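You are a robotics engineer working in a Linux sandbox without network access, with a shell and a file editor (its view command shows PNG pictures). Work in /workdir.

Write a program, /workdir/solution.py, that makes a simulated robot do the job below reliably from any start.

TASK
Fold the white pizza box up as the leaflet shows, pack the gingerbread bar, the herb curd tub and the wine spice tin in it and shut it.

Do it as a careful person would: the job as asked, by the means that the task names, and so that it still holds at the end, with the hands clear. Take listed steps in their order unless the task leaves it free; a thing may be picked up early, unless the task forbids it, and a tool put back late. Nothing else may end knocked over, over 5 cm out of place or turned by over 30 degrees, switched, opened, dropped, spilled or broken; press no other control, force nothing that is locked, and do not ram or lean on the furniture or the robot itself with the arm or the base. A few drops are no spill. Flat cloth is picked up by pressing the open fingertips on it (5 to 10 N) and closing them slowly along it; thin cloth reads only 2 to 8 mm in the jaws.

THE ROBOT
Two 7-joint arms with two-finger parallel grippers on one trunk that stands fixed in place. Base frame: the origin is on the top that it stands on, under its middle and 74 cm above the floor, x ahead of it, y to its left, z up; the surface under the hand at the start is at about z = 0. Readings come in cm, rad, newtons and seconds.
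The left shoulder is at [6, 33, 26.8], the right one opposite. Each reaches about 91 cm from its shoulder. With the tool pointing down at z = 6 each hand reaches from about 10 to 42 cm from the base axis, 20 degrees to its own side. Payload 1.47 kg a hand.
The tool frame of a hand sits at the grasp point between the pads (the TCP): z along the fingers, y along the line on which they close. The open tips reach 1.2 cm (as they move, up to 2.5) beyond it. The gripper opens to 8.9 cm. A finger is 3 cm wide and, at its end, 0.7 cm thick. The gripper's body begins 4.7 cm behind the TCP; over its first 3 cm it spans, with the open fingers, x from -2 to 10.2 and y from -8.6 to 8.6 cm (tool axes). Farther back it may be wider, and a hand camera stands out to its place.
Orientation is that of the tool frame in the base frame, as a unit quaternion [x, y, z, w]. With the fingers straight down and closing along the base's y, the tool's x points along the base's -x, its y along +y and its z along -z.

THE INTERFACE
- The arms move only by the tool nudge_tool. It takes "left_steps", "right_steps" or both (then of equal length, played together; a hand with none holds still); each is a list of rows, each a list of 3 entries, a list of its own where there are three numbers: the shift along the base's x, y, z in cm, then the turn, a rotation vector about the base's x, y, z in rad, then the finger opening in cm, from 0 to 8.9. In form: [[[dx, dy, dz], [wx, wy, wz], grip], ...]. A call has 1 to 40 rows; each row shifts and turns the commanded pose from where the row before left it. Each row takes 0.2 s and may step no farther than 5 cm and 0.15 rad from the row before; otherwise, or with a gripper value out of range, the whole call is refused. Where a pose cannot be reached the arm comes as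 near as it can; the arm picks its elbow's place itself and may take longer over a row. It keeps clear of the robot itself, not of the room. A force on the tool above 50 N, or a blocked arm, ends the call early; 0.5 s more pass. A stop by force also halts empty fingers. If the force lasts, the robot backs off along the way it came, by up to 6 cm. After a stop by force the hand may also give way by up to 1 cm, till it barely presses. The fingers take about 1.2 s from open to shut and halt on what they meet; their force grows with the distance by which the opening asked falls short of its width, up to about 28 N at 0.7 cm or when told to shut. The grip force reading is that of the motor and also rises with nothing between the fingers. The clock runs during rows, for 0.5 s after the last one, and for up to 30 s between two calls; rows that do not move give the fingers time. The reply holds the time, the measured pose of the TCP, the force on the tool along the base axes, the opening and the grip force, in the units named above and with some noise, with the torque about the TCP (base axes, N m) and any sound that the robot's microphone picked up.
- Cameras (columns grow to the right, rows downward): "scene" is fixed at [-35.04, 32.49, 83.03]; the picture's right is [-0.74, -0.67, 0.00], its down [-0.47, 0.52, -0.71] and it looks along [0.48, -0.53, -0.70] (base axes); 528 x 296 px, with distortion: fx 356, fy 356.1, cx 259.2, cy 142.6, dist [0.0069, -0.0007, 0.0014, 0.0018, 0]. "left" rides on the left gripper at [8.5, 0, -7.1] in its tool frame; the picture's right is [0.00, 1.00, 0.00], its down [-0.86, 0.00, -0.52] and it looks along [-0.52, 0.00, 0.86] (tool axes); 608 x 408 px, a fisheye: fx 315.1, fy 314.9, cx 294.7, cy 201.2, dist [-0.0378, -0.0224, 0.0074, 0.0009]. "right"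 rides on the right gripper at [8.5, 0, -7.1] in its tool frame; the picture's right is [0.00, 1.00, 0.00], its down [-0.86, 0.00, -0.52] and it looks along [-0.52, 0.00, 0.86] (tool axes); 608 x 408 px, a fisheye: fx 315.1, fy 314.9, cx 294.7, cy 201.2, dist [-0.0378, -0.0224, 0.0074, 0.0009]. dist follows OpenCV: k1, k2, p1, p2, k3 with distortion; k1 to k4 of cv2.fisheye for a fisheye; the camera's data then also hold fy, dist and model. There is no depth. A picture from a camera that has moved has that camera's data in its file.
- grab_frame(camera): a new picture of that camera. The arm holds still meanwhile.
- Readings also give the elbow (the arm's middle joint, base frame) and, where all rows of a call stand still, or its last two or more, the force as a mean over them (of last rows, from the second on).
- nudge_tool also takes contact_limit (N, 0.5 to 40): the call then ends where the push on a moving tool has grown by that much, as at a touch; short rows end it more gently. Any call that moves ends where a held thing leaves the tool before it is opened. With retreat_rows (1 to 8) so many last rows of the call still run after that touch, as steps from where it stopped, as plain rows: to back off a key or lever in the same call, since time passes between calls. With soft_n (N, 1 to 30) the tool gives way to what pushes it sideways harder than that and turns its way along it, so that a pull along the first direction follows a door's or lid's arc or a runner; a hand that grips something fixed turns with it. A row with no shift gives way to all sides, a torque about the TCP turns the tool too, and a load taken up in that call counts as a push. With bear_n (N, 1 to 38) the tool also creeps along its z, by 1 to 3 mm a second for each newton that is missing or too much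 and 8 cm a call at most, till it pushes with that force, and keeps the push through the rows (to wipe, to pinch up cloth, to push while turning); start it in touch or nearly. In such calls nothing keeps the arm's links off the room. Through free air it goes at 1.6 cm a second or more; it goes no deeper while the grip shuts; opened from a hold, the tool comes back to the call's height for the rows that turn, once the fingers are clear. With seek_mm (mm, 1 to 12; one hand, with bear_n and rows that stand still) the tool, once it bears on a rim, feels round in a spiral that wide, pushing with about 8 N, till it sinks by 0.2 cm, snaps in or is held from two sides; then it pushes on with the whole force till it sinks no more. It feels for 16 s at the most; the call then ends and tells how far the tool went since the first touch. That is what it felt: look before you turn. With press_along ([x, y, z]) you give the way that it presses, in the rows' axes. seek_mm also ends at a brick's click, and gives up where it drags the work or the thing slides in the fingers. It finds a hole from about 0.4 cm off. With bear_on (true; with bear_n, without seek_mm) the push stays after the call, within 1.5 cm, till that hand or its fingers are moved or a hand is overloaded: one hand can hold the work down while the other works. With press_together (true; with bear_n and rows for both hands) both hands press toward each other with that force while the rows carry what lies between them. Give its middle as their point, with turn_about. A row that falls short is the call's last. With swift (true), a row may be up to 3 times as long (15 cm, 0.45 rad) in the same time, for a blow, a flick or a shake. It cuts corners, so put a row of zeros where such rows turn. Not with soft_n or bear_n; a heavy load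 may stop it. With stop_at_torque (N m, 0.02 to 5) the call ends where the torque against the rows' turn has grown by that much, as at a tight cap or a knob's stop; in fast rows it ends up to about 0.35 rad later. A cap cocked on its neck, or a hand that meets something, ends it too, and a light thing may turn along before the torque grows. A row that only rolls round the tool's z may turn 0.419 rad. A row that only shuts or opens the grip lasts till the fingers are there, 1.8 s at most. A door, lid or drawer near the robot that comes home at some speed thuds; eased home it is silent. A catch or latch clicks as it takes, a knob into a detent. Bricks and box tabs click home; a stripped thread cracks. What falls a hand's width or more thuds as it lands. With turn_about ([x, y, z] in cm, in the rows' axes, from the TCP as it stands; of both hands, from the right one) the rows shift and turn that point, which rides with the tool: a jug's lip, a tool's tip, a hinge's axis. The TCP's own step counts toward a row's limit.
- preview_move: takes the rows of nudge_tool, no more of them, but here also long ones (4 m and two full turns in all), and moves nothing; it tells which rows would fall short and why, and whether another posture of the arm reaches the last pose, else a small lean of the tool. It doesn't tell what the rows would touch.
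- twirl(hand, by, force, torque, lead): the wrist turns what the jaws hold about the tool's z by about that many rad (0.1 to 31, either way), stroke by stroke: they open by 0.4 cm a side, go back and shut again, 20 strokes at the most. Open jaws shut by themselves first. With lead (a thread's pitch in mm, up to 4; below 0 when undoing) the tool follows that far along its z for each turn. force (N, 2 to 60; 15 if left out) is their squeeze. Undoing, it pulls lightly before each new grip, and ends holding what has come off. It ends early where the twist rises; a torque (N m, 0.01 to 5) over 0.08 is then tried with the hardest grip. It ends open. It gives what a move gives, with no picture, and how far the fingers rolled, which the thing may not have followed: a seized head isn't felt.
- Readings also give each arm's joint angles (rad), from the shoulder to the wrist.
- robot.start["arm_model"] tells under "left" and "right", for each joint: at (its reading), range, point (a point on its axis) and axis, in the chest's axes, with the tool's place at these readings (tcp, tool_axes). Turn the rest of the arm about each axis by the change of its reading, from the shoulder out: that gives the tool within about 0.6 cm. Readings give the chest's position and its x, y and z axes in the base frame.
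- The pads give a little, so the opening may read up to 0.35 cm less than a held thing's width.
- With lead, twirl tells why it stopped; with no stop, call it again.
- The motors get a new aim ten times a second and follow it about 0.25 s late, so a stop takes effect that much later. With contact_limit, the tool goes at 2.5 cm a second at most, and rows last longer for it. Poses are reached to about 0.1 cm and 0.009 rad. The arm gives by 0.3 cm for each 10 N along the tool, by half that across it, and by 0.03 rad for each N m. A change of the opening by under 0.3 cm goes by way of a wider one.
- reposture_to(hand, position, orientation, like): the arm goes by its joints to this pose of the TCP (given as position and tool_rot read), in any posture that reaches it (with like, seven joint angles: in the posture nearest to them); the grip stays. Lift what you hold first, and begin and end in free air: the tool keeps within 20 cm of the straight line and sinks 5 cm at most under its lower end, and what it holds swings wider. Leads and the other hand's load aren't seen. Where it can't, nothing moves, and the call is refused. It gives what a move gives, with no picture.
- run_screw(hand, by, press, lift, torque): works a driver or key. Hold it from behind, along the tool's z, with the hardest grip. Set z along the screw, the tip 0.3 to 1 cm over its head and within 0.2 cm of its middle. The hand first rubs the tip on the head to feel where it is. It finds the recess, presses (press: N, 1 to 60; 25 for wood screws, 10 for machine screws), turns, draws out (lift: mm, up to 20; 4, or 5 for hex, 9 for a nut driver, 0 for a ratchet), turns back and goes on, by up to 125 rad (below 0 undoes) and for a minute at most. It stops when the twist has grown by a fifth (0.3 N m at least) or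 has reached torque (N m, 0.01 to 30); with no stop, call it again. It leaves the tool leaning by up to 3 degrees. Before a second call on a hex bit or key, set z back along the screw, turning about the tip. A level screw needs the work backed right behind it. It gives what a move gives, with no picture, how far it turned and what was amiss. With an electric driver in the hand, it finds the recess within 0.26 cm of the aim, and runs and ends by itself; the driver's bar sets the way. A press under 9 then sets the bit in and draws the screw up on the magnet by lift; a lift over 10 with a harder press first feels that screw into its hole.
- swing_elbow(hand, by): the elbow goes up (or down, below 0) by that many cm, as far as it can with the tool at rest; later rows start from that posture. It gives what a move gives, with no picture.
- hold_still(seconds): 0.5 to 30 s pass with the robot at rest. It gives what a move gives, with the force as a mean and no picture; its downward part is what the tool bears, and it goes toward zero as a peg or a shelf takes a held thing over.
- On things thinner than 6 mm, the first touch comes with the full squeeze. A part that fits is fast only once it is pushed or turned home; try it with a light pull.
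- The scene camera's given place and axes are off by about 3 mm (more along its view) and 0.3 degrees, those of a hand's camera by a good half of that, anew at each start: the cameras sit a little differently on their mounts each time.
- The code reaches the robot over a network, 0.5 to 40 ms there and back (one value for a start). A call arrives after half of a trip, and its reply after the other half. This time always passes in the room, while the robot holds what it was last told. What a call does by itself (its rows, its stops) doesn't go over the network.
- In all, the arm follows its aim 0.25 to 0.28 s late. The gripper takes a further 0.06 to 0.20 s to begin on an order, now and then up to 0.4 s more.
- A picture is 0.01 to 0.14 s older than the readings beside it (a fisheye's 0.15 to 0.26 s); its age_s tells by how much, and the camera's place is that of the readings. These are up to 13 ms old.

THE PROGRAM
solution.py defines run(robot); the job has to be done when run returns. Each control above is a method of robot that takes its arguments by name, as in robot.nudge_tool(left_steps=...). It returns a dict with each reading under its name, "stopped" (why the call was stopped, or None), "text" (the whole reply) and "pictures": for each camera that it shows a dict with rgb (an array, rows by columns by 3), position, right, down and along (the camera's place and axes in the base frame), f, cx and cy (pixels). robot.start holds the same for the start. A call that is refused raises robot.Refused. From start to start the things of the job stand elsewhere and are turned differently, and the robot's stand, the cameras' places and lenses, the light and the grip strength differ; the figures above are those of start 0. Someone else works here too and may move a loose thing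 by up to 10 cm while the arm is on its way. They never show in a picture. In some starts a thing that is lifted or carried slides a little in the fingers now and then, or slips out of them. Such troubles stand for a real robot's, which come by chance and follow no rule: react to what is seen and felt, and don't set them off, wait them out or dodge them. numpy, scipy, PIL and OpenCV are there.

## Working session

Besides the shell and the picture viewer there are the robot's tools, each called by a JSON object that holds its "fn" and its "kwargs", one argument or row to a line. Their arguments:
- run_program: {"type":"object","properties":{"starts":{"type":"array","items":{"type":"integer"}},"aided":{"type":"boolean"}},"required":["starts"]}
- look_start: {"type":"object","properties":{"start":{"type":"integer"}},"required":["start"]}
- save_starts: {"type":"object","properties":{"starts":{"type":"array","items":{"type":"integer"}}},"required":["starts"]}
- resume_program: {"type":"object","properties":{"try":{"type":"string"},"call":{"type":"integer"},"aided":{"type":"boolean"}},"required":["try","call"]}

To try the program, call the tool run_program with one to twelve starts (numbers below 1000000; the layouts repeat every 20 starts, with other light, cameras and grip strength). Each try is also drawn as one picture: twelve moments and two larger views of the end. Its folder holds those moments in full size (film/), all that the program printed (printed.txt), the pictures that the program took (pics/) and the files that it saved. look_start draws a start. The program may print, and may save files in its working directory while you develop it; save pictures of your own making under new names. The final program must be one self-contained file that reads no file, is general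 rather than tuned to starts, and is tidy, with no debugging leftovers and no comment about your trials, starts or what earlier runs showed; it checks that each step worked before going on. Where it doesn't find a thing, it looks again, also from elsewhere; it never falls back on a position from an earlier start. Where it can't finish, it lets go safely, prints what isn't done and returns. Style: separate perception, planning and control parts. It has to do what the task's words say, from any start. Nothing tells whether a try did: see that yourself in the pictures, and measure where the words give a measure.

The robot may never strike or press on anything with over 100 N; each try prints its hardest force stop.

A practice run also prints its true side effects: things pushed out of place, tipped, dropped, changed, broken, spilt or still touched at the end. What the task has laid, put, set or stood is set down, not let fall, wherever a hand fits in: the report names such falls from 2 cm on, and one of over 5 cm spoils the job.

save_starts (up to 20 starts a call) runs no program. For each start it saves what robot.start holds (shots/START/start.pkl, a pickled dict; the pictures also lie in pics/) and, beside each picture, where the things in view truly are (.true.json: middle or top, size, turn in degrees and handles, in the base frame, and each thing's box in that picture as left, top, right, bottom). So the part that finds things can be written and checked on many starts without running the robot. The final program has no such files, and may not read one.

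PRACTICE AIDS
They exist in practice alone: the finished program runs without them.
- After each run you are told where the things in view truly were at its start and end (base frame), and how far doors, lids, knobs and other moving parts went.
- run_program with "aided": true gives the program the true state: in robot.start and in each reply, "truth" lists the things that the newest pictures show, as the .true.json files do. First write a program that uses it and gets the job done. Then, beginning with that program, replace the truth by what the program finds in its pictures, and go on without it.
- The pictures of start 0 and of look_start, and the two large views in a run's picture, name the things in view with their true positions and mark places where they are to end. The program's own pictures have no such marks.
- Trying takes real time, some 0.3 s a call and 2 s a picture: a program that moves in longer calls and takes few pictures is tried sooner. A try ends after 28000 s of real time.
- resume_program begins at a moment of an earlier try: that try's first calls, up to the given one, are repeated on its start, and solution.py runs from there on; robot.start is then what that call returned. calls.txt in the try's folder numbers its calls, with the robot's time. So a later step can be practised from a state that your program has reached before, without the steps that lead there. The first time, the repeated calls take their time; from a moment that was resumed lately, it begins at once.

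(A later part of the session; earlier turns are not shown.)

{"fn": "run_program", "kwargs": {
  "starts": [0,5],
  "aided": true
}}

```text
start 0: the program ran to its end; ended at 462 s after 255 calls; force stops 0; side effects: none; picture: runs/060_start0/film.png
truly, at the start (base frame, cm): white pizza box middle [21.6, -17.9, 0.2], turned -179.0 degrees; gingerbread bar middle [10.4, -58.5, 1.0], turned 171.0 degrees; white pizza box inside top [21.6, -18.1, 0.3], turned -179.0 degrees; herb curd tub middle [17.3, 21.0, 1.3], turned 82.0 degrees; wine spice tin middle [40.4, 10.4, 1.1], turned -72.0 degrees; leaflet middle [48.0, -22.9, 13.3], turned -86.0 degrees; white pizza box left front ear middle [31.9, -6.5, 0.2], turned to -0.0 degrees (shut 90.0, open 0.0); white pizza box left side middle [32.2, -17.7, 0.2], turned to 0.0 degrees (shut 90.0, open 0.0); white pizza box left lid wing middle [31.6, -39.7, 0.2], turned to 0.0 degrees (shut 90.0, open 0.0); white pizza box front wall middle [21.3, -6.9, 0.2], turned to -0.0 degrees (shut 90.0, open 0.0); white pizza box wall top middle [21.3, -4.1, 0.2], turned to -0.0 degrees (shut 90.0, open 0.0); white pizza box inner wall middle [21.2, -1.4, 0.2], turned to 0.0 degrees (shut 90.0, open 0.0); white pizza box left back ear middle [32.4, -28.7, 0.2], turned to 0.0 degrees (shut 90.0, open 0.0); white pizza box lid middle [22.1, -39.6, 0.2], turned to 0.0 degrees (shut 90.0, open 0.0); white pizza box lid flap middle [22.3, -49.7, 0.2], turned to 0.0 degrees (shut 90.0, open 0.0); white pizza box back wall middle [21.8, -29.0, 0.2], turned to -0.0 degrees (shut 90.0, open 0.0)
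truly, at the end (base frame, cm): white pizza box middle [23.9, -12.0, 0.2], turned 180.0 degrees; gingerbread bar middle [10.4, -58.5, 1.0], turned 171.0 degrees; white pizza box inside top [23.9, -12.2, 0.3], turned 180.0 degrees; herb curd tub middle [17.3, 21.0, 1.3], turned 82.0 degrees; wine spice tin middle [40.4, 10.4, 1.1], turned -72.0 degrees; white pizza box right front ear middle [14.4, -0.8, 2.2], turned to -13.4 degrees (shut 90.0, open 0.0); white pizza box right side middle [15.0, -12.0, 2.5], turned to 72.3 degrees (shut 90.0, open 0.0); leaflet middle [48.0, -22.9, 13.3], turned -86.0 degrees; white pizza box left lid wing middle [33.3, -34.0, 0.2], turned to 0.0 degrees (shut 90.0, open 0.0); white pizza box front wall middle [23.9, -0.9, 0.2], turned to 0.1 degrees (shut 90.0, open 0.0); white pizza box wall top middle [23.9, 1.8, 0.2], turned to 0.4 degrees (shut 90.0, open 0.0); white pizza box lid middle [23.8, -33.6, 0.2], turned to -0.0 degrees (shut 90.0, open 0.0); white pizza box left back ear middle [33.8, -22.4, 2.5], turned to -41.2 degrees (shut 90.0, open 0.0); white pizza box inner wall middle [23.9, 4.5, 0.2], turned to -0.0 degrees (shut 90.0, open 0.0); white pizza box left front ear middle [34.0, -1.5, 2.5], turned to -41.2 degrees (shut 90.0, open 0.0); white pizza box lid flap middle [23.7, -43.7, 0.2], turned to 0.0 degrees (shut 90.0, open 0.0)
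truly, parts that move: white pizza box left front ear turns from 90 (shut) to 0 (open) degrees: -0 at the start, -78.9 to 0.1 on the way, -41.2 at the end; white pizza box left side turns from 90 (shut) to 0 (open) degrees: 0 at the start, 0 to 161.1 on the way, 89.8 at the end; white pizza box left lid wing turns from 90 (shut) to 0 (open) degrees: 0 at the start, 0 to 0.1 on the way, 0 at the end; white pizza box front wall turns from 90 (shut) to 0 (open) degrees: -0 at the start, -0.1 to 0.1 on the way, 0.1 at the end; white pizza box wall top turns from 90 (shut) to 0 (open) degrees: -0 at the start, -0 to 0.5 on the way, 0.4 at the end; white pizza box inner wall turns from 90 (shut) to 0 (open) degrees: 0 at the start, 0 to 0 on the way, -0 at the end; white pizza box left back ear turns from 90 (shut) to 0 (open) degrees: 0 at the start, -78.9 to 0.3 on the way, -41.2 at the end; white pizza box lid turns from 90 (shut) to 0 (open) degrees: 0 at the start, -0.2 to 0 on the way, -0 at the end
Could not fold up the right side, as stopped in row 11 (right hand): the force on the tool changed by as much as was asked; the commanded pose now lies on the row's line, as far along as the tool got.
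Could not fold up the right side, as stopped in row 11 (right hand): the force on the tool changed by as much as was asked; the commanded pose now lies on the row's line, as far along as the tool got.
Could not fold up the right side, as stopped in row 10 (left hand): the force on the tool changed by as much as was asked; the commanded pose now lies on the row's line, as far along as the tool got.
Could not fold up the right side, as stopped in row 10 (left hand): the force on the tool changed by as much as was asked; the commanded pose now lies on the row's line, as far along as the tool got.
Stopped, as folding the right side does not succeed. Not done: folding the right side, folding the left front ear, folding the right front ear, folding the left back ear, folding the right back ear, rolling the front wall, folding the back wall, folding the flap, folding the left wing, folding the right wing, packing the gingerbread bar, packing the herb curd tub, packing the wine spice tin, tucking the lid in, pressing the lid shut.

start 5: the program ran to its end; ended at 815 s after 441 calls; force stops 0; side effects: none; picture: runs/060_start5/film.png
truly, at the start (base frame, cm): white pizza box middle [20.0, -6.4, 0.2], turned 177.0 degrees; gingerbread bar middle [27.7, -54.2, 1.0], turned -88.0 degrees; white pizza box inside top [20.0, -6.5, 0.3], turned 177.0 degrees; herb curd tub middle [-0.4, 14.7, 1.3], turned 71.0 degrees; wine spice tin middle [19.2, 34.8, 1.1], turned 53.0 degrees; leaflet middle [44.9, -22.3, 13.3], turned -83.0 degrees; white pizza box left lid wing middle [28.4, -28.8, 0.2], turned to 0.0 degrees (shut 90.0, open 0.0); white pizza box left back ear middle [30.0, -17.9, 0.2], turned to 0.0 degrees (shut 90.0, open 0.0); white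 pizza box left front ear middle [31.2, 4.3, 0.2], turned to 0.0 degrees (shut 90.0, open 0.0); white pizza box left side middle [30.6, -6.9, 0.2], turned to -0.0 degrees (shut 90.0, open 0.0); white pizza box lid middle [18.9, -27.9, 0.2], turned to -0.0 degrees (shut 90.0, open 0.0); white pizza box inner wall middle [20.9, 10.1, 0.2], turned to 0.0 degrees (shut 90.0, open 0.0); white pizza box wall top middle [20.8, 7.4, 0.2], turned to 0.0 degrees (shut 90.0, open 0.0); white pizza box front wall middle [20.6, 4.7, 0.2], turned to 0.0 degrees (shut 90.0, open 0.0); white pizza box back wall middle [19.4, -17.4, 0.2], turned to -0.0 degrees (shut 90.0, open 0.0); white pizza box lid flap middle [18.3, -38.0, 0.2], turned to 0.0 degrees (shut 90.0, open 0.0)
truly, at the end (base frame, cm): white pizza box middle [32.2, 21.0, 0.2], turned 135.0 degrees; white pizza box inside top [32.1, 20.9, 0.3], turned 135.0 degrees; herb curd tub middle [-0.4, 14.7, 1.3], turned 71.0 degrees; wine spice tin middle [19.2, 34.8, 1.1], turned 53.0 degrees; white pizza box inner wall middle [41.2, 30.0, 4.8], turned to 30.4 degrees (shut 90.0, open 0.0); white pizza box left back ear middle [30.1, 10.8, 2.7], turned to 80.7 degrees (shut 90.0, open 0.0); white pizza box right front ear middle [34.6, 31.2, 2.8], turned to 79.6 degrees (shut 90.0, open 0.0); white pizza box right side middle [26.3, 26.9, 2.6], turned to 84.8 degrees (shut 90.0, open 0.0); white pizza box left lid wing middle [23.5, -1.3, 0.2], turned to 0.0 degrees (shut 90.0, open 0.0); white pizza box lid middle [17.0, 5.7, 0.2], turned to -0.0 degrees (shut 90.0, open 0.0); white pizza box right back ear middle [22.1, 18.9, 2.8], turned to 83.3 degrees (shut 90.0, open 0.0); white pizza box wall top middle [41.6,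 30.4, 2.2], turned to 53.4 degrees (shut 90.0, open 0.0); white pizza box back wall middle [24.4, 13.2, 0.2], turned to 0.0 degrees (shut 90.0, open 0.0); white pizza box front wall middle [39.9, 28.8, 1.0], turned to 21.3 degrees (shut 90.0, open 0.0); white pizza box left side middle [38.1, 15.2, 2.6], turned to 86.6 degrees (shut 90.0, open 0.0); white pizza box left front ear middle [42.2, 23.4, 2.7], turned to 83.1 degrees (shut 90.0, open 0.0)
truly, parts that move: white pizza box left lid wing turns from 90 (shut) to 0 (open) degrees: 0 at the start, 0 to 0 on the way, 0 at the end; white pizza box left back ear turns from 90 (shut) to 0 (open) degrees: 0 at the start, -77.8 to 158.1 on the way, 80.7 at the end; white pizza box left front ear turns from 90 (shut) to 0 (open) degrees: 0 at the start, -77.9 to 163.2 on the way, 83.1 at the end; white pizza box left side turns from 90 (shut) to 0 (open) degrees: -0 at the start, -0 to 160.8 on the way, 86.6 at the end; white pizza box lid turns from 90 (shut) to 0 (open) degrees: -0 at the start, -0.4 to 0.2 on the way, -0 at the end; white pizza box inner wall turns from 90 (shut) to 0 (open) degrees: 0 at the start, 0 to 62.9 on the way, 30.4 at the end; white pizza box wall top turns from 90 (shut) to 0 (open) degrees: 0 at the start, 0 to 97.6 on the way, 53.4 at the end; white pizza box front wall turns from 90 (shut) to 0 (open) degrees: 0 at the start, 0 to 90.6 on the way, 21.3 at the end
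Stopped, as rolling the front wall does not succeed. Not done: rolling the front wall, folding the back wall, folding the flap, folding the left wing, folding the right wing, packing the gingerbread bar, packing the herb curd tub, packing the wine spice tin, tucking the lid in, pressing the lid shut.
```

```bash
cd /workdir; tail -8 tmp/top.txt; cut -c1-170 runs/060_start0/log.txt; echo; cut -c1-170 runs/060_start5/log.txt
```

```text
 5411 agent     20   0   19652  15952   8736 S   0.4   0.4   0:00.61 python3.13
  PID USER      PR  NI    VIRT    RES    SHR S  %CPU  %MEM     TIME+ COMMAND
 5423 agent     20   0  550644 171732  53228 S  19.8   4.2   1:19.40 python3.13
    1 root      10 -10   68632  15808  10164 S   0.5   0.4   0:41.53 process_a+
  748 root      20   0   20380  14760   5556 S   0.4   0.4   0:56.60 python3.13
 3945 root      20   0       0      0      0 I   0.3   0.0   0:26.66 kdamond.0
 5411 agent     20   0   19652  15956   8736 S   0.3   0.4   0:00.75 python3.13
 5420 agent     20   0   19652  16008   8780 S   0.2   0.4   0:00.64 python3.13
#13   saw [ 21.4 -18.1 181.2] moved [ -0.6  14.6 179.8]
#13 == lift the left side t18
#13   slide L:Press R:Press to [ 22.  -4. 180.] c0.9+1.2 
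#30   saw [ 22.6  -6.2 182. ] moved [ 0.6 -2.2  2. ]
#30   cast R:Peel L:Press c14.7 
#56   saw [ 22.7  -5.8 182. ] LS=18(18?)
#56 == fold up the left side t115
#56   slide L:Press R:Press to [ 22.  -4. 180.] c1.0+1.3 
#73   saw [ 21.9  -4.5 180.8]
#99   saw [ 22.2  -4.3 180.5] LS=93(93) LFE=-41(-41) LBE=-44(-41?)
#99 == lift the right side t195
#126   saw [ 22.1  -4.5 180.5] RS=14(17)
#126 == fold up the right side t243
#126   cast R:SideFold L:Press c4.3 
#149   saw [ 21.9  -4.4 182. ] RS=78(76) RFE=-17(-16) RBE=-18(-16?)
#149 == fold up the right side t289
#149   cast R:SideFold L:Press c6.4 
#162 !! Could not fold up the right side, as stopped in row 11 (right hand): the force on the tool changed by as much as was asked; the commanded pose now lies on the row
#171   saw [ 21.9  -4.4 182. ] RS=77(76) RFE=-18(-16) RBE=-18(-16)
#171 NOT felt right
#171 == fold up the right side t325
#171   cast R:SideFold L:Press c6.4 
#184 !! Could not fold up the right side, as stopped in row 11 (right hand): the force on the tool changed by as much as was asked; the commanded pose now lies on the row
#193   saw [ 21.9  -4.5 182. ] RS=76(75) RFE=-17(-16) RBE=-19(-16)
#193 NOT felt right
#193 == fold up the right side t362
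#193   slide L:SideGrip to [ 24. -12. 180.] c0.0+1.3 
#211   saw [ 24.1 -11.9 179.5]
#225 !! Could not fold up the right side, as stopped in row 10 (left hand): the force on the tool changed by as much as was asked; the commanded pose now lies on the row'
#234   saw [ 24.  -12.  179.5] RS=73(73) RFE=-15(-14) RBE=-17(-15?)
#234 NOT felt right
#234 == fold up the right side t426
#246 !! Could not fold up the right side, as stopped in row 10 (left hand): the force on the tool changed by as much as was asked; the commanded pose now lies on the row'
#255   saw [ 23.9 -12.  179.5] RS=73(72) RFE=-15(-13) RBE=-17(-14?)
#255 NOT felt right
#255 !! Stopped, as folding the right side does not succeed. Not done: folding the right side, folding the left front ear, folding the right front ear, folding the left b
#255 END cpu 106 real 597 LFE=-41 LBE=-41 RS=72 RFE=-13

#13   saw [ 19.9  -6.2 177. ]
#13 == lift the left side t16
#13   slide L:Press R:Press to [ 20.   8. 165.] c1.1+0.5 
#30   saw [ 20.5   4.4 171.2] moved [ 0.5 -3.6  6.2]
#56   saw [ 20.8   4.5 170.8] LS=18(18)
#56 == fold up the left side t120
#85   saw [ 20.8   4.6 171. ] err [0.2 0.3 0. ] LS=91(92) LFE=-39(-40?) LBE=-38(-40)
#85 == lift the right side t175
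#85   slide R:SideGrip to [ 24.   8. 165.] c0.0+0.5 
#103   saw [ 23.9   7.8 165. ]
#131   saw [ 24.1   7.9 165. ] err [0.4 0.1 0. ] RS=15(15?)
#131 == fold up the right side t246
#158   saw [ 23.8   7.9 165.5] err [ 0.4  0.2 -0.5] RS=91(90?) RFE=-41(-38) RBE=-38(-39)
#158 == fold in the left front ear t295
#177   saw [ 23.7   7.9 165.5] err [ 0.3  0.2 -0.5] LS=90(87) LFE=83(83)
#177 == fold in the right front ear t332
#177   slide R:SideGrip to [ 34.  24. 135.] c0.6+1.4 
#196   saw [ 33.8  24.3 135.2] err [-0.1  0.4  0.2]
#218   saw [ 33.9  24.3 135.2] err [0.  0.4 0.2] RS=85(86) RFE=83(84)
#218 == fold in the left back ear t397
#239   saw [ 34.   24.3 135.2] err [0.1 0.4 0.2] LS=89(88) LBE=81(81)
#239 == fold in the right back ear t434
#259   saw [ 34.   24.2 135.2] RS=84(85) RBE=84(84)
#259 == lift the front wall t466
#287   saw [ 33.7  24.1 135.2] FW=2(0) WT=7(6?) IW=5(8?)
#287 == roll the front wall into its slots t515
#314   saw [ 33.4  23.7 135.8] FW=37(40?) WT=51(50?) IW=33(29)
#314 NOT felt right
#314 == roll the front wall into its slots t571
#345   saw [ 33.1  23.2 135.8] FW=37(39?) WT=51(50?) IW=32(29)
#345 NOT felt right
#345 == roll the front wall into its slots t631
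#377   saw [ 32.6  22.6 135.2] moved [-0.5 -0.6 -0.5] FW=11(22) WT=67(49) IW=12(28)
#377 NOT felt right
#377 == roll the front wall into its slots t692
#409   saw [ 32.4  21.9 135.2] moved [-0.2 -0.7  0. ] FW=5(22) WT=73(53) IW=12(30)
#409 NOT felt right
#409 == roll the front wall into its slots t753
#441   saw [ 32.4  21.3 135.2] err [0.2 0.3 0.2] FW=13(21) WT=76(53) IW=16(30)
#441 NOT felt right
#441 !! Stopped, as rolling the front wall does not succeed. Not done: rolling the front wall, folding the back wall, folding the flap, folding the left wing, folding the
#441 END cpu 111 real 1032 FW=21 WT=53 IW=30 LS=87 LFE=83 LBE=81 RS=85 RFE=80 RBE=83
```

```bash
cd /workdir; f(){ awk -v a=$2 -v b=$3 '/^#/{n=substr($1,2)+0} n>=a&&n<=b' runs/$1/all.txt | grep -v ' hol ' | sed 's/ stops so far.*//; s/ nud / /' | cut -c1-${4:-175}; }; declare -f f > dev/f.sh; f 060_start0 14 24; f 060_start0 127 162 ; echo; f 060_start5 14 24;  f 060_start5 288 310 150
```

```text
#14 49 rep L(-4.99 -11.04 8.31) w0.00 F(0 0 -0) q[ 1.1  0.1 -0.   2.3  0.   0.7 -2. ] d(-0.2 -0.2 -0)  
#15 51 rep R(-10.51 -0.04 8.33) w0.01 F(-0 1 -1) q[ 0.5 -0.4  0.   2.8  0.   0.7  2.1] d(-0.2 -0.2 -0)  
#20 57 L(-4.95 -11.08 0.57) w0.00 F(0 0 -1) R(-10.51 -0.01 0.63) w0.01 F(-0 -0 0) d(-0.2 -0.2 -0)  
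#21 59 L(-5.00 -11.06 0.29) w0.00 F(2 -3 8) R(-10.54 -0.00 0.27) w0.01 F(3 2 9) d(-0.2 -0.2 -0)  
#22 62 L(-5.57 -17.51 0.29) w0.00 F(2 3 8) R(-10.94 -6.93 0.27) w0.01 F(0 4 10) d(-0.9 -5.6 1)  
#23 65 L(-6.14 -24.90 0.29) w0.00 F(1 4 10) R(-11.32 -13.88 0.27) w0.01 F(-0 4 9) d(-1.5 -12.0 1)  
#24 66 L(-4.95 -11.43 6.69) w0.00 F(-0 -0 0) R(-10.33 -0.05 6.91) w0.01 F(-0 0 -0) d(-0.7 2.1 2)  
#127 247 rep L(-5.84 -4.03 8.45) w0.01 F(1 0 0) q[ 0.9  0.  -0.   2.4  0.2  0.9  0.8] d(0.1 0.1 0)  
#128 251 rep R(12.05 4.46 26.22) w0.00 F(0 -0 1) q[ 1.5 -0.9  0.   2.6 -0.1  1.4 -0.1] d(0.1 0.1 0)  
#129 253 R(12.03 4.38 8.30) w3.46 F(-0 -0 0) d(0.1 0.1 0) LS=93 LFE=-41 LBE=-41 RS=17 
#134 258 L(-4.61 -4.01 1.10) w0.01 F(0 -0 -0) d(0.1 0.1 0) LS=93 LFE=-41 LBE=-41 RS=17 
#135 261 L(-4.56 -4.05 0.53) w0.01 F(2 -4 13) d(0.1 0.1 0) LS=93 LFE=-41 LBE=-41 RS=17 
#136 263 L(-4.56 -4.04 0.50) w0.01 F(5 -6 24) d(0.1 0.1 0) LS=93 LFE=-41 LBE=-41 RS=17 
#137 264 L(-4.57 -4.01 0.48) w0.01 F(-4 -7 27) d(0.1 0.1 0) LS=93 LFE=-41 LBE=-41 RS=17 
#138 268 L(-4.55 -4.03 0.46) w0.01 F(-4 -7 26) R(11.89 4.52 0.60) w3.46 F(-0 1 1) d(0.1 0.2 0) LS=93 LFE=-41 LBE=-41 RS=15 
#139 274 L(-4.63 -3.95 0.46) w0.01 F(-5 -5 25) R(3.57 4.63 2.23) w2.67 F(10 6 18) d(0.0 0.3 2) LS=93 LFE=-41 LBE=-41 RS=148 RFE=-30 RBE=-30 
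#140 278 L(-4.61 -3.93 0.46) w0.01 F(-5 -5 25) R(8.04 4.59 8.10) w2.47 F(-0 -1 0) d(0.0 0.3 2) LS=93 LFE=-41 LBE=-41 RS=76 RFE=-16 RBE=-16 
#141 280 L(-6.00 -3.89 8.61) w0.01 F(-1 -0 -1) d(0.2 0.2 2) LS=93 LFE=-41 LBE=-41 RS=76 RFE=-16 RBE=-16 
#142 282 L(-6.09 -4.14 16.52) w0.01 F(0 0 -1) d(0.2 0.2 2) LS=93 LFE=-41 LBE=-41 RS=76 RFE=-16 RBE=-16 
#143 283 rep L(5.21 -4.63 34.08) w0.01 F(1 -0 -0) q[ 1.4 -0.8  0.   2.5 -0.2  1.1  1.5] d(0.2 0.2 2)  
#144 286 rep R(0.33 28.44 32.26) w2.47 F(-0 -0 -1) q[-0.9 -0.8 -0.1  2.4  0.5  2.1 -2.4] d(0.2 0.2 2)  
#145 288 R(0.32 28.47 32.28) w0.00 F(0 0 1) d(0.2 0.2 2) LS=93 LFE=-41 RS=76 RFE=-16 
>>>   saw [ 21.9  -4.4 182. ] RS=78(76) RFE=-17(-16) RBE=-18(-16?)
>>> == fold up the right side t289
>>>   cast R:SideFold L:Press c6.4 
#150 294 rep L(-5.89 -4.05 8.40) w0.01 F(-0 0 -0) q[ 0.9  0.  -0.   2.4  0.2  0.9  0.8] d(0.0 0.3 0)  
#151 297 rep R(12.01 4.54 8.20) w0.00 F(0 -0 -0) q[ 1.5 -0.7  0.   3.  -0.1  0.8 -0. ] d(0.0 0.3 0)  
#152 299 R(12.08 4.44 8.16) w3.48 F(-0 -0 0) d(0.0 0.3 0) LS=93 LFE=-41 LBE=-41 RS=76 RFE=-16 RBE=-16 
#157 304 L(-4.43 -3.84 1.12) w0.01 F(-0 -0 1) d(0.0 0.3 0) LS=93 LFE=-41 LBE=-41 RS=76 RFE=-16 RBE=-16 
#158 306 L(-4.51 -3.90 0.47) w0.01 F(3 -2 13) d(0.0 0.3 0) LS=93 LFE=-41 LBE=-41 RS=76 RFE=-16 RBE=-16 
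#159 308 L(-4.51 -3.89 0.45) w0.01 F(5 -6 26) d(0.0 0.3 0) LS=93 LFE=-41 LBE=-41 RS=76 RFE=-16 RBE=-16 
#160 310 L(-4.51 -3.87 0.45) w0.01 F(-5 -5 22) d(0.0 0.3 0) LS=93 LFE=-41 LBE=-41 RS=76 RFE=-16 RBE=-16 
#161 311 L(-4.51 -3.87 0.44) w0.01 F(-2 -7 29) d(0.0 0.3 0) LS=93 LFE=-41 LBE=-41 RS=76 RFE=-16 RBE=-16 
#162 314 R(12.03 4.47 3.76) w3.48 F(1 -0 2) d(0.1 0.3 0) LS=93 LFE=-41 LBE=-41 RS=76 RFE=-16 RBE=-16 stopped in row 11 (right hand): the force on the tool changed by as much a
>>> !! Could not fold up the right side, as stopped in row 11 (right hand): the force on the tool changed by as much as was asked; the commanded pose now lies on the row's lin

#14 51 rep L(-10.46 -11.01 8.25) w0.00 F(-1 1 -0) q[ 0.8 -0.1  0.1  2.5  0.   0.7  0.8] d(-0.1 0.1 0)  
#15 54 rep R(-10.49 6.01 8.30) w0.00 F(0 0 1) q[ 0.7 -0.3  0.   2.8 -0.   0.7 -2.4] d(-0.1 0.1 0)  
#20 59 L(-10.43 -11.01 0.72) w0.00 F(-0 0 -0) R(-10.46 6.07 0.77) w0.00 F(-1 0 -0) d(-0.1 0.1 0)  
#21 61 L(-10.48 -10.92 0.28) w0.00 F(0 0 3) R(-10.48 5.98 0.30) w0.00 F(0 1 5) d(-0.1 0.0 0)  
#22 64 L(-7.50 -16.35 0.28) w0.00 F(0 3 9) R(-5.45 0.19 0.30) w0.00 F(-2 4 8) d(3.0 -4.7 -2)  
#23 68 L(-11.69 -23.01 0.28) w0.00 F(2 2 8) R(-8.37 -6.24 0.29) w0.00 F(2 3 8) d(-0.1 -10.7 -6)  
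#24 69 L(-10.22 -11.13 6.96) w0.00 F(0 -0 1) R(-10.59 6.01 7.08) w0.00 F(-1 -0 0) d(-1.5 3.3 6)  
#288 520 rep L(4.41 -21.95 7.26) w0.01 F(0 1 0) q[-0.2  0.1 -0.   2.3  0.1  0.9  0.4] d(-0.3 0.1 -0)  
#289 524 rep R(0.02 8.90 8.26) w0.00 F(-1 0 -0) q[ 1.2  0.3  0.   2.1 -0.1  0.6  2.1] d(-0.3 0.1 -0)  
#294 529 R(-0.11 7.56 0.96) w0.00 F(-1 0 0) d(-0.3 0.1 -0) WT=6 IW=8 LS=88 LBE=81 RS=85 RFE=84 RBE=84 
#295 532 R(-0.09 7.62 0.30) w0.00 F(-0 2 8) d(-0.3 0.1 -0) WT=6 IW=8 LS=88 LBE=81 RS=85 RFE=84 RBE=84 
#296 534 R(-0.07 7.57 0.28) w0.00 F(-1 4 15) d(-0.2 0.1 -0) WT=6 IW=8 LS=88 LBE=81 RS=85 RFE=84 RBE=84 
#297 536 R(-0.07 7.53 0.25) w0.00 F(-2 6 23) d(-0.2 0.1 -0) WT=6 IW=8 LS=88 LBE=81 RS=85 RFE=84 RBE=84 
#298 537 R(-0.06 7.52 0.25) w0.00 F(-1 -3 21) d(-0.2 0.1 -0) WT=6 IW=8 LS=88 LBE=81 RS=85 RFE=84 RBE=84 
#299 539 R(-0.06 7.53 0.26) w0.00 F(1 -5 24) d(-0.2 0.1 -0) WT=6 IW=9 LS=88 LBE=81 RS=85 RFE=84 RBE=84 
#300 540 R(-0.06 7.53 0.25) w0.00 F(-2 -4 27) d(-0.2 0.1 -0) WT=6 IW=9 LS=88 LBE=81 RS=85 RFE=84 RBE=84 
#301 544 L(4.44 -22.00 0.21) w0.01 F(0 0 0) R(-0.06 7.54 0.25) w0.00 F(-1 -3 28) d(-0.2 0.1 -0) WT=6 IW=9 LS=88 LFE=83 LBE=81 RS=85 RFE=84 RBE=84 
#302 552 L(0.77 -5.68 6.08) w0.01 F(0 -2 2) R(-0.03 7.61 0.27) w0.00 F(-1 -2 28) d(-0.2 0.1 -0) FW=91 WT=50 IW=26 LS=86 LFE=92 LBE=81 RS=85 RFE=94 RBE
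#303 556 L(0.97 -4.27 0.33) w0.01 F(-0 3 2) R(-0.02 7.61 0.27) w0.00 F(-1 -3 28) d(-0.1 0.1 -0) FW=90 WT=98 IW=57 LS=90 LFE=91 LBE=81 RS=90 RFE=91 RBE
#304 558 L(1.01 -4.71 0.28) w0.01 F(-3 17 8) R(-0.01 7.47 0.27) w0.00 F(-0 -4 26) d(-0.1 0.0 -0) FW=89 WT=96 IW=63 LS=90 LFE=90 LBE=81 RS=90 RFE=90 RB
#305 561 L(-0.09 -8.14 6.89) w0.01 F(0 -0 1) R(0.01 7.47 0.27) w0.00 F(0 -4 28) d(-0.1 0.0 -0) FW=43 WT=49 IW=28 LS=90 LFE=87 LBE=81 RS=90 RFE=87 RBE=
#306 563 L(-0.09 -8.20 4.75) w0.01 F(0 -0 -1) R(0.00 7.47 0.27) w0.00 F(-1 -4 27) d(-0.1 0.0 -0) FW=42 WT=49 IW=28 LS=90 LFE=87 LBE=81 RS=90 RFE=87 RB
#307 564 L(0.87 -8.20 8.04) w0.01 F(-1 0 -0) R(0.00 7.47 0.27) w0.00 F(-0 -4 27) d(-0.1 0.0 -0) FW=42 WT=49 IW=28 LS=90 LFE=87 LBE=81 RS=90 RFE=87 RBE
#308 566 R(-0.13 8.81 8.38) w0.00 F(-1 -1 0) d(-0.3 0.7 -0) FW=40 WT=50 IW=29 LS=90 LFE=87 LBE=81 RS=90 RFE=87 RBE=84 
#309 568 rep L(13.87 -2.62 44.63) w0.01 F(0 1 1) q[-0.5 -0.7  0.   1.9  0.2  2.   1.2] d(-0.3 0.7 -0)  
#310 570 rep R(-8.33 19.80 37.05) w0.00 F(-0 -0 -0) q[ 1.  -0.3 -0.   1.9  0.1  1.4  2.6] d(-0.3 0.7 -0)  
```

```bash
cd /workdir; for r in 060_start0 060_start5 058_start1 058_start3; do echo $r; grep -E '[LR]S=1[2-9][0-9]' runs/$r/all.txt | sed 's/ stops so far.*//; s/ nud / /' | cut -c1-170; done
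```

```text
060_start0
#85 174 L(-3.83 -4.44 2.66) w2.59 F(-5 -4 13) R(5.49 0.93 0.22) w0.00 F(7 5 26) d(-0.2 0.0 0) LS=144 LFE=-20 LBE=-19 
#86 176 L(-3.65 -4.43 2.44) w2.59 F(-4 -5 13) R(5.49 0.93 0.22) w0.00 F(8 4 26) d(-0.2 0.0 0) LS=148 LFE=-32 LBE=-32 
#87 177 L(-3.37 -4.43 2.00) w2.57 F(-3 -3 10) R(5.49 0.93 0.22) w0.00 F(7 5 27) d(-0.2 0.0 0) LS=156 LFE=-60 LBE=-60 
#88 179 L(-3.32 -4.42 1.65) w2.61 F(-5 -6 15) R(5.49 0.93 0.22) w0.00 F(7 4 27) d(-0.2 0.0 0) LS=160 LFE=-76 LBE=-76 
#89 180 L(-3.27 -4.42 1.61) w2.63 F(-7 -6 19) R(5.48 0.93 0.22) w0.00 F(7 4 26) d(-0.2 0.0 0) LS=161 LFE=-78 LBE=-78 
#90 181 L(-3.40 -4.41 1.57) w2.68 F(-8 -7 19) R(5.48 0.93 0.22) w0.00 F(7 4 27) d(-0.2 0.0 0) LS=161 LFE=-79 LBE=-79 
#139 274 L(-4.63 -3.95 0.46) w0.01 F(-5 -5 25) R(3.57 4.63 2.23) w2.67 F(10 6 18) d(0.0 0.3 2) LS=93 LFE=-41 LBE=-41 RS=148 RFE=-30 RBE=-30 
060_start5
#70 153 L(-3.73 -4.28 2.57) w2.60 F(-5 -3 13) R(5.49 0.94 0.24) w0.00 F(5 4 28) d(0.2 0.1 0) LS=142 LFE=-16 LBE=-16 
#71 154 L(-3.60 -4.28 2.26) w2.62 F(-5 -4 15) R(5.49 0.94 0.24) w0.00 F(5 5 29) d(0.2 0.1 0) LS=148 LFE=-30 LBE=-30 
#72 156 L(-3.36 -4.29 2.00) w2.59 F(-5 -4 13) R(5.49 0.94 0.24) w0.00 F(5 4 28) d(0.2 0.1 0) LS=153 LFE=-50 LBE=-50 
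#73 157 L(-3.17 -4.30 1.64) w2.56 F(-5 -4 13) R(5.49 0.94 0.24) w0.00 F(4 6 28) d(0.2 0.1 0) LS=160 LFE=-73 LBE=-73 
#74 158 L(-3.27 -4.27 1.49) w2.68 F(-8 -5 18) R(5.49 0.94 0.24) w0.00 F(4 5 29) d(0.2 0.1 0) LS=161 LFE=-77 LBE=-77 
#75 160 L(-3.34 -4.27 1.44) w2.73 F(-8 -6 19) R(5.49 0.94 0.24) w0.00 F(5 5 28) d(0.2 0.1 0) LS=161 LFE=-78 LBE=-78 
#146 278 L(-4.41 -4.11 0.43) w0.01 F(-7 -5 27) R(3.77 4.39 2.44) w2.73 F(8 8 15) d(0.3 0.3 0) LS=90 LFE=-40 LBE=-40 RS=147 RFE=-28 RBE=-28 
#147 280 L(-4.41 -4.11 0.43) w0.01 F(-7 -4 28) R(3.57 4.41 2.05) w2.68 F(6 4 10) d(0.3 0.3 0) LS=90 LFE=-40 LBE=-40 RS=154 RFE=-55 RBE=-55 
#148 281 L(-4.41 -4.11 0.43) w0.01 F(-6 -5 28) R(3.36 4.40 1.73) w2.75 F(9 4 10) d(0.3 0.3 0) LS=90 LFE=-40 LBE=-40 RS=160 RFE=-74 RBE=-74 
#149 283 L(-4.41 -4.11 0.43) w0.01 F(-6 -5 27) R(3.29 4.39 1.61) w2.77 F(10 8 17) d(0.3 0.3 0) LS=90 LFE=-40 LBE=-40 RS=161 RFE=-78 RBE=-78 
058_start1
#53 119 L(2.43 -4.94 0.23) w0.00 F(5 -7 28) R(-3.74 4.36 2.49) w2.56 F(-5 6 15) d(-0.1 0.1 -0) LS=145 LFE=-22 LBE=-22 
#54 120 L(2.44 -4.94 0.27) w0.00 F(5 -7 28) R(-3.62 4.37 2.30) w2.56 F(-4 4 14) d(-0.1 0.1 -0) LS=148 LFE=-34 LBE=-34 
#55 122 L(2.44 -4.94 0.27) w0.00 F(6 -7 28) R(-3.36 4.33 1.92) w2.60 F(-4 4 10) d(-0.1 0.1 -0) LS=156 LFE=-60 LBE=-60 
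#56 123 L(2.44 -4.94 0.27) w0.00 F(5 -6 27) R(-3.21 4.36 1.60) w2.60 F(-6 6 17) d(-0.1 0.1 -0) LS=161 LFE=-77 LBE=-77 
#57 124 L(2.44 -4.94 0.27) w0.00 F(5 -7 27) R(-3.22 4.34 1.56) w2.60 F(-6 9 21) d(-0.0 0.1 -0) LS=161 LFE=-79 LBE=-79 
#124 231 L(3.65 -4.43 2.35) w2.66 F(9 -7 16) R(-4.47 3.98 0.42) w0.02 F(-4 5 28) d(0.1 0.0 -0) LS=90 LFE=-40 LBE=-40 RS=147 RFE=-28 RBE=-28 
#125 232 L(3.51 -4.41 2.09) w2.61 F(7 -6 12) R(-4.47 3.99 0.42) w0.02 F(-4 6 28) d(0.1 0.0 -0) LS=90 LFE=-40 LBE=-40 RS=152 RFE=-46 RBE=-46 
#126 234 L(3.31 -4.46 1.75) w2.61 F(7 -4 9) R(-4.48 3.98 0.42) w0.02 F(-3 5 27) d(0.1 0.0 -0) LS=90 LFE=-40 LBE=-40 RS=158 RFE=-69 RBE=-69 
#127 235 L(3.24 -4.44 1.59) w2.67 F(9 -6 15) R(-4.48 3.98 0.42) w0.02 F(-4 5 28) d(0.1 0.0 -0) LS=90 LFE=-40 LBE=-40 RS=160 RFE=-76 RBE=-76 
#128 236 L(3.21 -4.45 1.55) w2.68 F(11 -7 18) R(-4.48 3.99 0.42) w0.02 F(-3 5 27) d(-0.0 0.1 -0) LS=90 LFE=-40 LBE=-40 RS=161 RFE=-78 RBE=-78 
058_start3
#55 120 L(4.52 -3.96 0.24) w0.00 F(3 -7 28) R(-3.62 4.44 2.49) w2.59 F(-6 7 16) d(0.0 0.3 0) LS=146 LFE=-24 LBE=-24 
#56 121 L(4.52 -3.96 0.24) w0.00 F(4 -7 28) R(-3.54 4.43 2.27) w2.59 F(-5 6 14) d(0.0 0.3 0) LS=150 LFE=-38 LBE=-38 
#57 122 L(4.52 -3.96 0.24) w0.00 F(5 -6 28) R(-3.22 4.45 1.80) w2.57 F(-4 5 10) d(0.0 0.3 0) LS=158 LFE=-67 LBE=-67 
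#58 124 L(4.52 -3.95 0.24) w0.00 F(5 -7 29) R(-3.12 4.45 1.64) w2.65 F(-6 7 15) d(0.0 0.3 0) LS=160 LFE=-76 LBE=-76 
#59 125 L(4.52 -3.95 0.24) w0.00 F(4 -7 29) R(-3.11 4.44 1.60) w2.65 F(-8 8 19) d(0.0 0.3 0) LS=161 LFE=-78 LBE=-78 
#129 243 L(3.63 -4.63 2.30) w2.64 F(10 -6 17) R(-4.32 3.87 0.45) w0.00 F(-5 4 29) d(-0.0 0.2 0) LS=90 LFE=-40 LBE=-40 RS=148 RFE=-30 RBE=-30 
#130 245 L(3.47 -4.65 2.04) w2.61 F(6 -4 9) R(-4.33 3.87 0.45) w0.00 F(-4 5 29) d(-0.0 0.2 0) LS=90 LFE=-40 LBE=-40 RS=153 RFE=-52 RBE=-52 
#131 246 L(3.29 -4.67 1.63) w2.64 F(10 -5 14) R(-4.33 3.87 0.45) w0.00 F(-4 4 29) d(-0.0 0.2 0) LS=90 LFE=-40 LBE=-40 RS=160 RFE=-75 RBE=-75 
#132 247 L(3.21 -4.63 1.60) w2.69 F(13 -4 18) R(-4.33 3.87 0.45) w0.00 F(-5 5 29) d(-0.0 0.2 0) LS=90 LFE=-40 LBE=-40 RS=161 RFE=-78 RBE=-78 
```

```bash
cd /workdir; . dev/f.sh; g(){ f $@ 260 | sed -E 's/ [LR][SFB]E?=-?[0-9]+//g' | grep -E 'FW=(8|9|6)|click' | cut -c1-150; }; g 059_start1 262 280; echo; g 060_start5 315 441; echo; g 058_start3 305 470
```

```text
#269 521 L(-0.97 -5.77 6.07) w0.02 F(0 -3 2) R(-0.11 7.73 0.61) w0.00 F(2 -3 29) d(-0.2 0.3 0) FW=91 WT=40 IW=37 
#270 525 L(-1.00 -4.37 0.54) w0.02 F(-0 3 3) R(-0.10 7.74 0.61) w0.00 F(2 -3 29) d(-0.2 0.3 0) FW=89 WT=97 IW=61 
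#271 527 L(-0.96 -4.60 0.51) w0.02 F(2 16 1) R(-0.13 7.62 0.61) w0.00 F(2 -5 28) d(-0.2 0.2 0) FW=89 WT=94 IW=65 
#272 528 L(-0.99 -5.56 0.58) w0.02 F(2 12 0) R(-0.18 7.48 0.64) w0.00 F(2 -8 24) d(-0.2 -0.0 0) FW=89 WT=76 IW=94 
#273 530 L(-0.96 -6.19 0.57) w0.02 F(2 12 4) R(-0.20 7.46 0.64) w0.00 F(1 -9 24) d(-0.2 -0.0 0) FW=90 WT=70 IW=108 
#274 531 L(-0.90 -6.51 0.53) w0.02 F(1 18 -1) R(-0.22 7.35 0.63) w0.00 F(-1 -11 21) d(-0.2 -0.1 1) FW=90 WT=72 IW=109 
#275 535 L(-0.01 -8.27 7.00) w0.02 F(0 1 -0) R(-0.21 7.51 0.62) w0.00 F(-0 -7 23) d(-0.2 -0.0 1) FW=90 WT=77 IW=102 
#276 537 L(-0.05 -8.13 5.14) w0.02 F(3 -1 9) R(-0.20 7.54 0.62) w0.00 F(-0 -8 24) d(-0.2 0.1 1) FW=90 WT=82 IW=97 heard: click, click
#277 538 L(-1.00 -8.25 7.96) w0.02 F(0 -0 0) R(-0.21 7.55 0.62) w0.00 F(-0 -7 24) d(-0.2 0.1 1) FW=90 WT=82 IW=97 
#278 540 R(1.96 7.57 8.40) w0.00 F(-0 -0 0) d(0.1 0.6 1) FW=90 WT=82 IW=97 

#329 606 L(1.01 -5.66 5.98) w0.01 F(-0 0 1) R(-0.13 7.52 0.27) w0.00 F(-2 -4 28) d(-0.1 0.1 -1) FW=68 WT=67 IW=35 
#360 666 L(0.99 -5.64 6.09) w0.01 F(0 -0 2) R(-0.02 7.69 0.25) w0.00 F(-1 -5 28) d(-0.1 0.2 -1) FW=65 WT=67 IW=35 
#399 739 L(0.93 -8.43 0.42) w0.01 F(1 2 3) R(-0.03 7.58 0.61) w0.00 F(-0 -4 29) d(-0.1 0.3 -0) FW=6 WT=54 IW=30 

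#311 558 L(0.93 -5.70 6.24) w0.00 F(-1 -3 2) R(0.03 7.49 0.62) w0.00 F(3 4 23) d(-0.1 0.2 0) FW=91 WT=45 IW=29 
#312 562 L(1.00 -4.38 0.56) w0.00 F(0 2 2) R(0.03 7.48 0.62) w0.00 F(4 3 22) d(-0.1 0.2 0) FW=89 WT=97 IW=60 
#313 564 L(0.78 -5.01 0.49) w0.00 F(-2 11 0) R(-0.07 7.06 0.62) w0.00 F(3 -4 17) d(-0.3 -0.3 0) FW=89 WT=96 IW=63 
#314 565 L(0.75 -5.88 0.51) w0.00 F(-2 12 0) R(-0.17 6.88 0.64) w0.00 F(1 -8 15) d(-0.3 -1.0 -1) FW=89 WT=94 IW=67 
#315 567 L(0.83 -6.47 0.55) w0.00 F(-1 12 -0) R(-0.19 6.88 0.64) w0.00 F(1 -7 15) d(-0.2 -1.3 -1) FW=89 WT=85 IW=79 
#316 568 L(0.76 -6.88 0.53) w0.00 F(-1 11 1) R(-0.19 6.88 0.64) w0.00 F(1 -8 15) d(-0.3 -1.4 -1) FW=89 WT=78 IW=90 
>>>   saw [ 26.7  -3.1 164. ] moved [ 0.6  0.9 -0.9] FW=90(41) WT=83(54) IW=96(45)
>>>   saw [ 26.8  -3.1 164. ] FW=90(39) WT=83(49) IW=96(41)
>>>   saw [ 26.9  -3.1 164. ] FW=90(39) WT=83(48) IW=96(40)
>>>   saw [ 27.   -3.2 164. ] FW=90(38) WT=83(48) IW=96(40)
```

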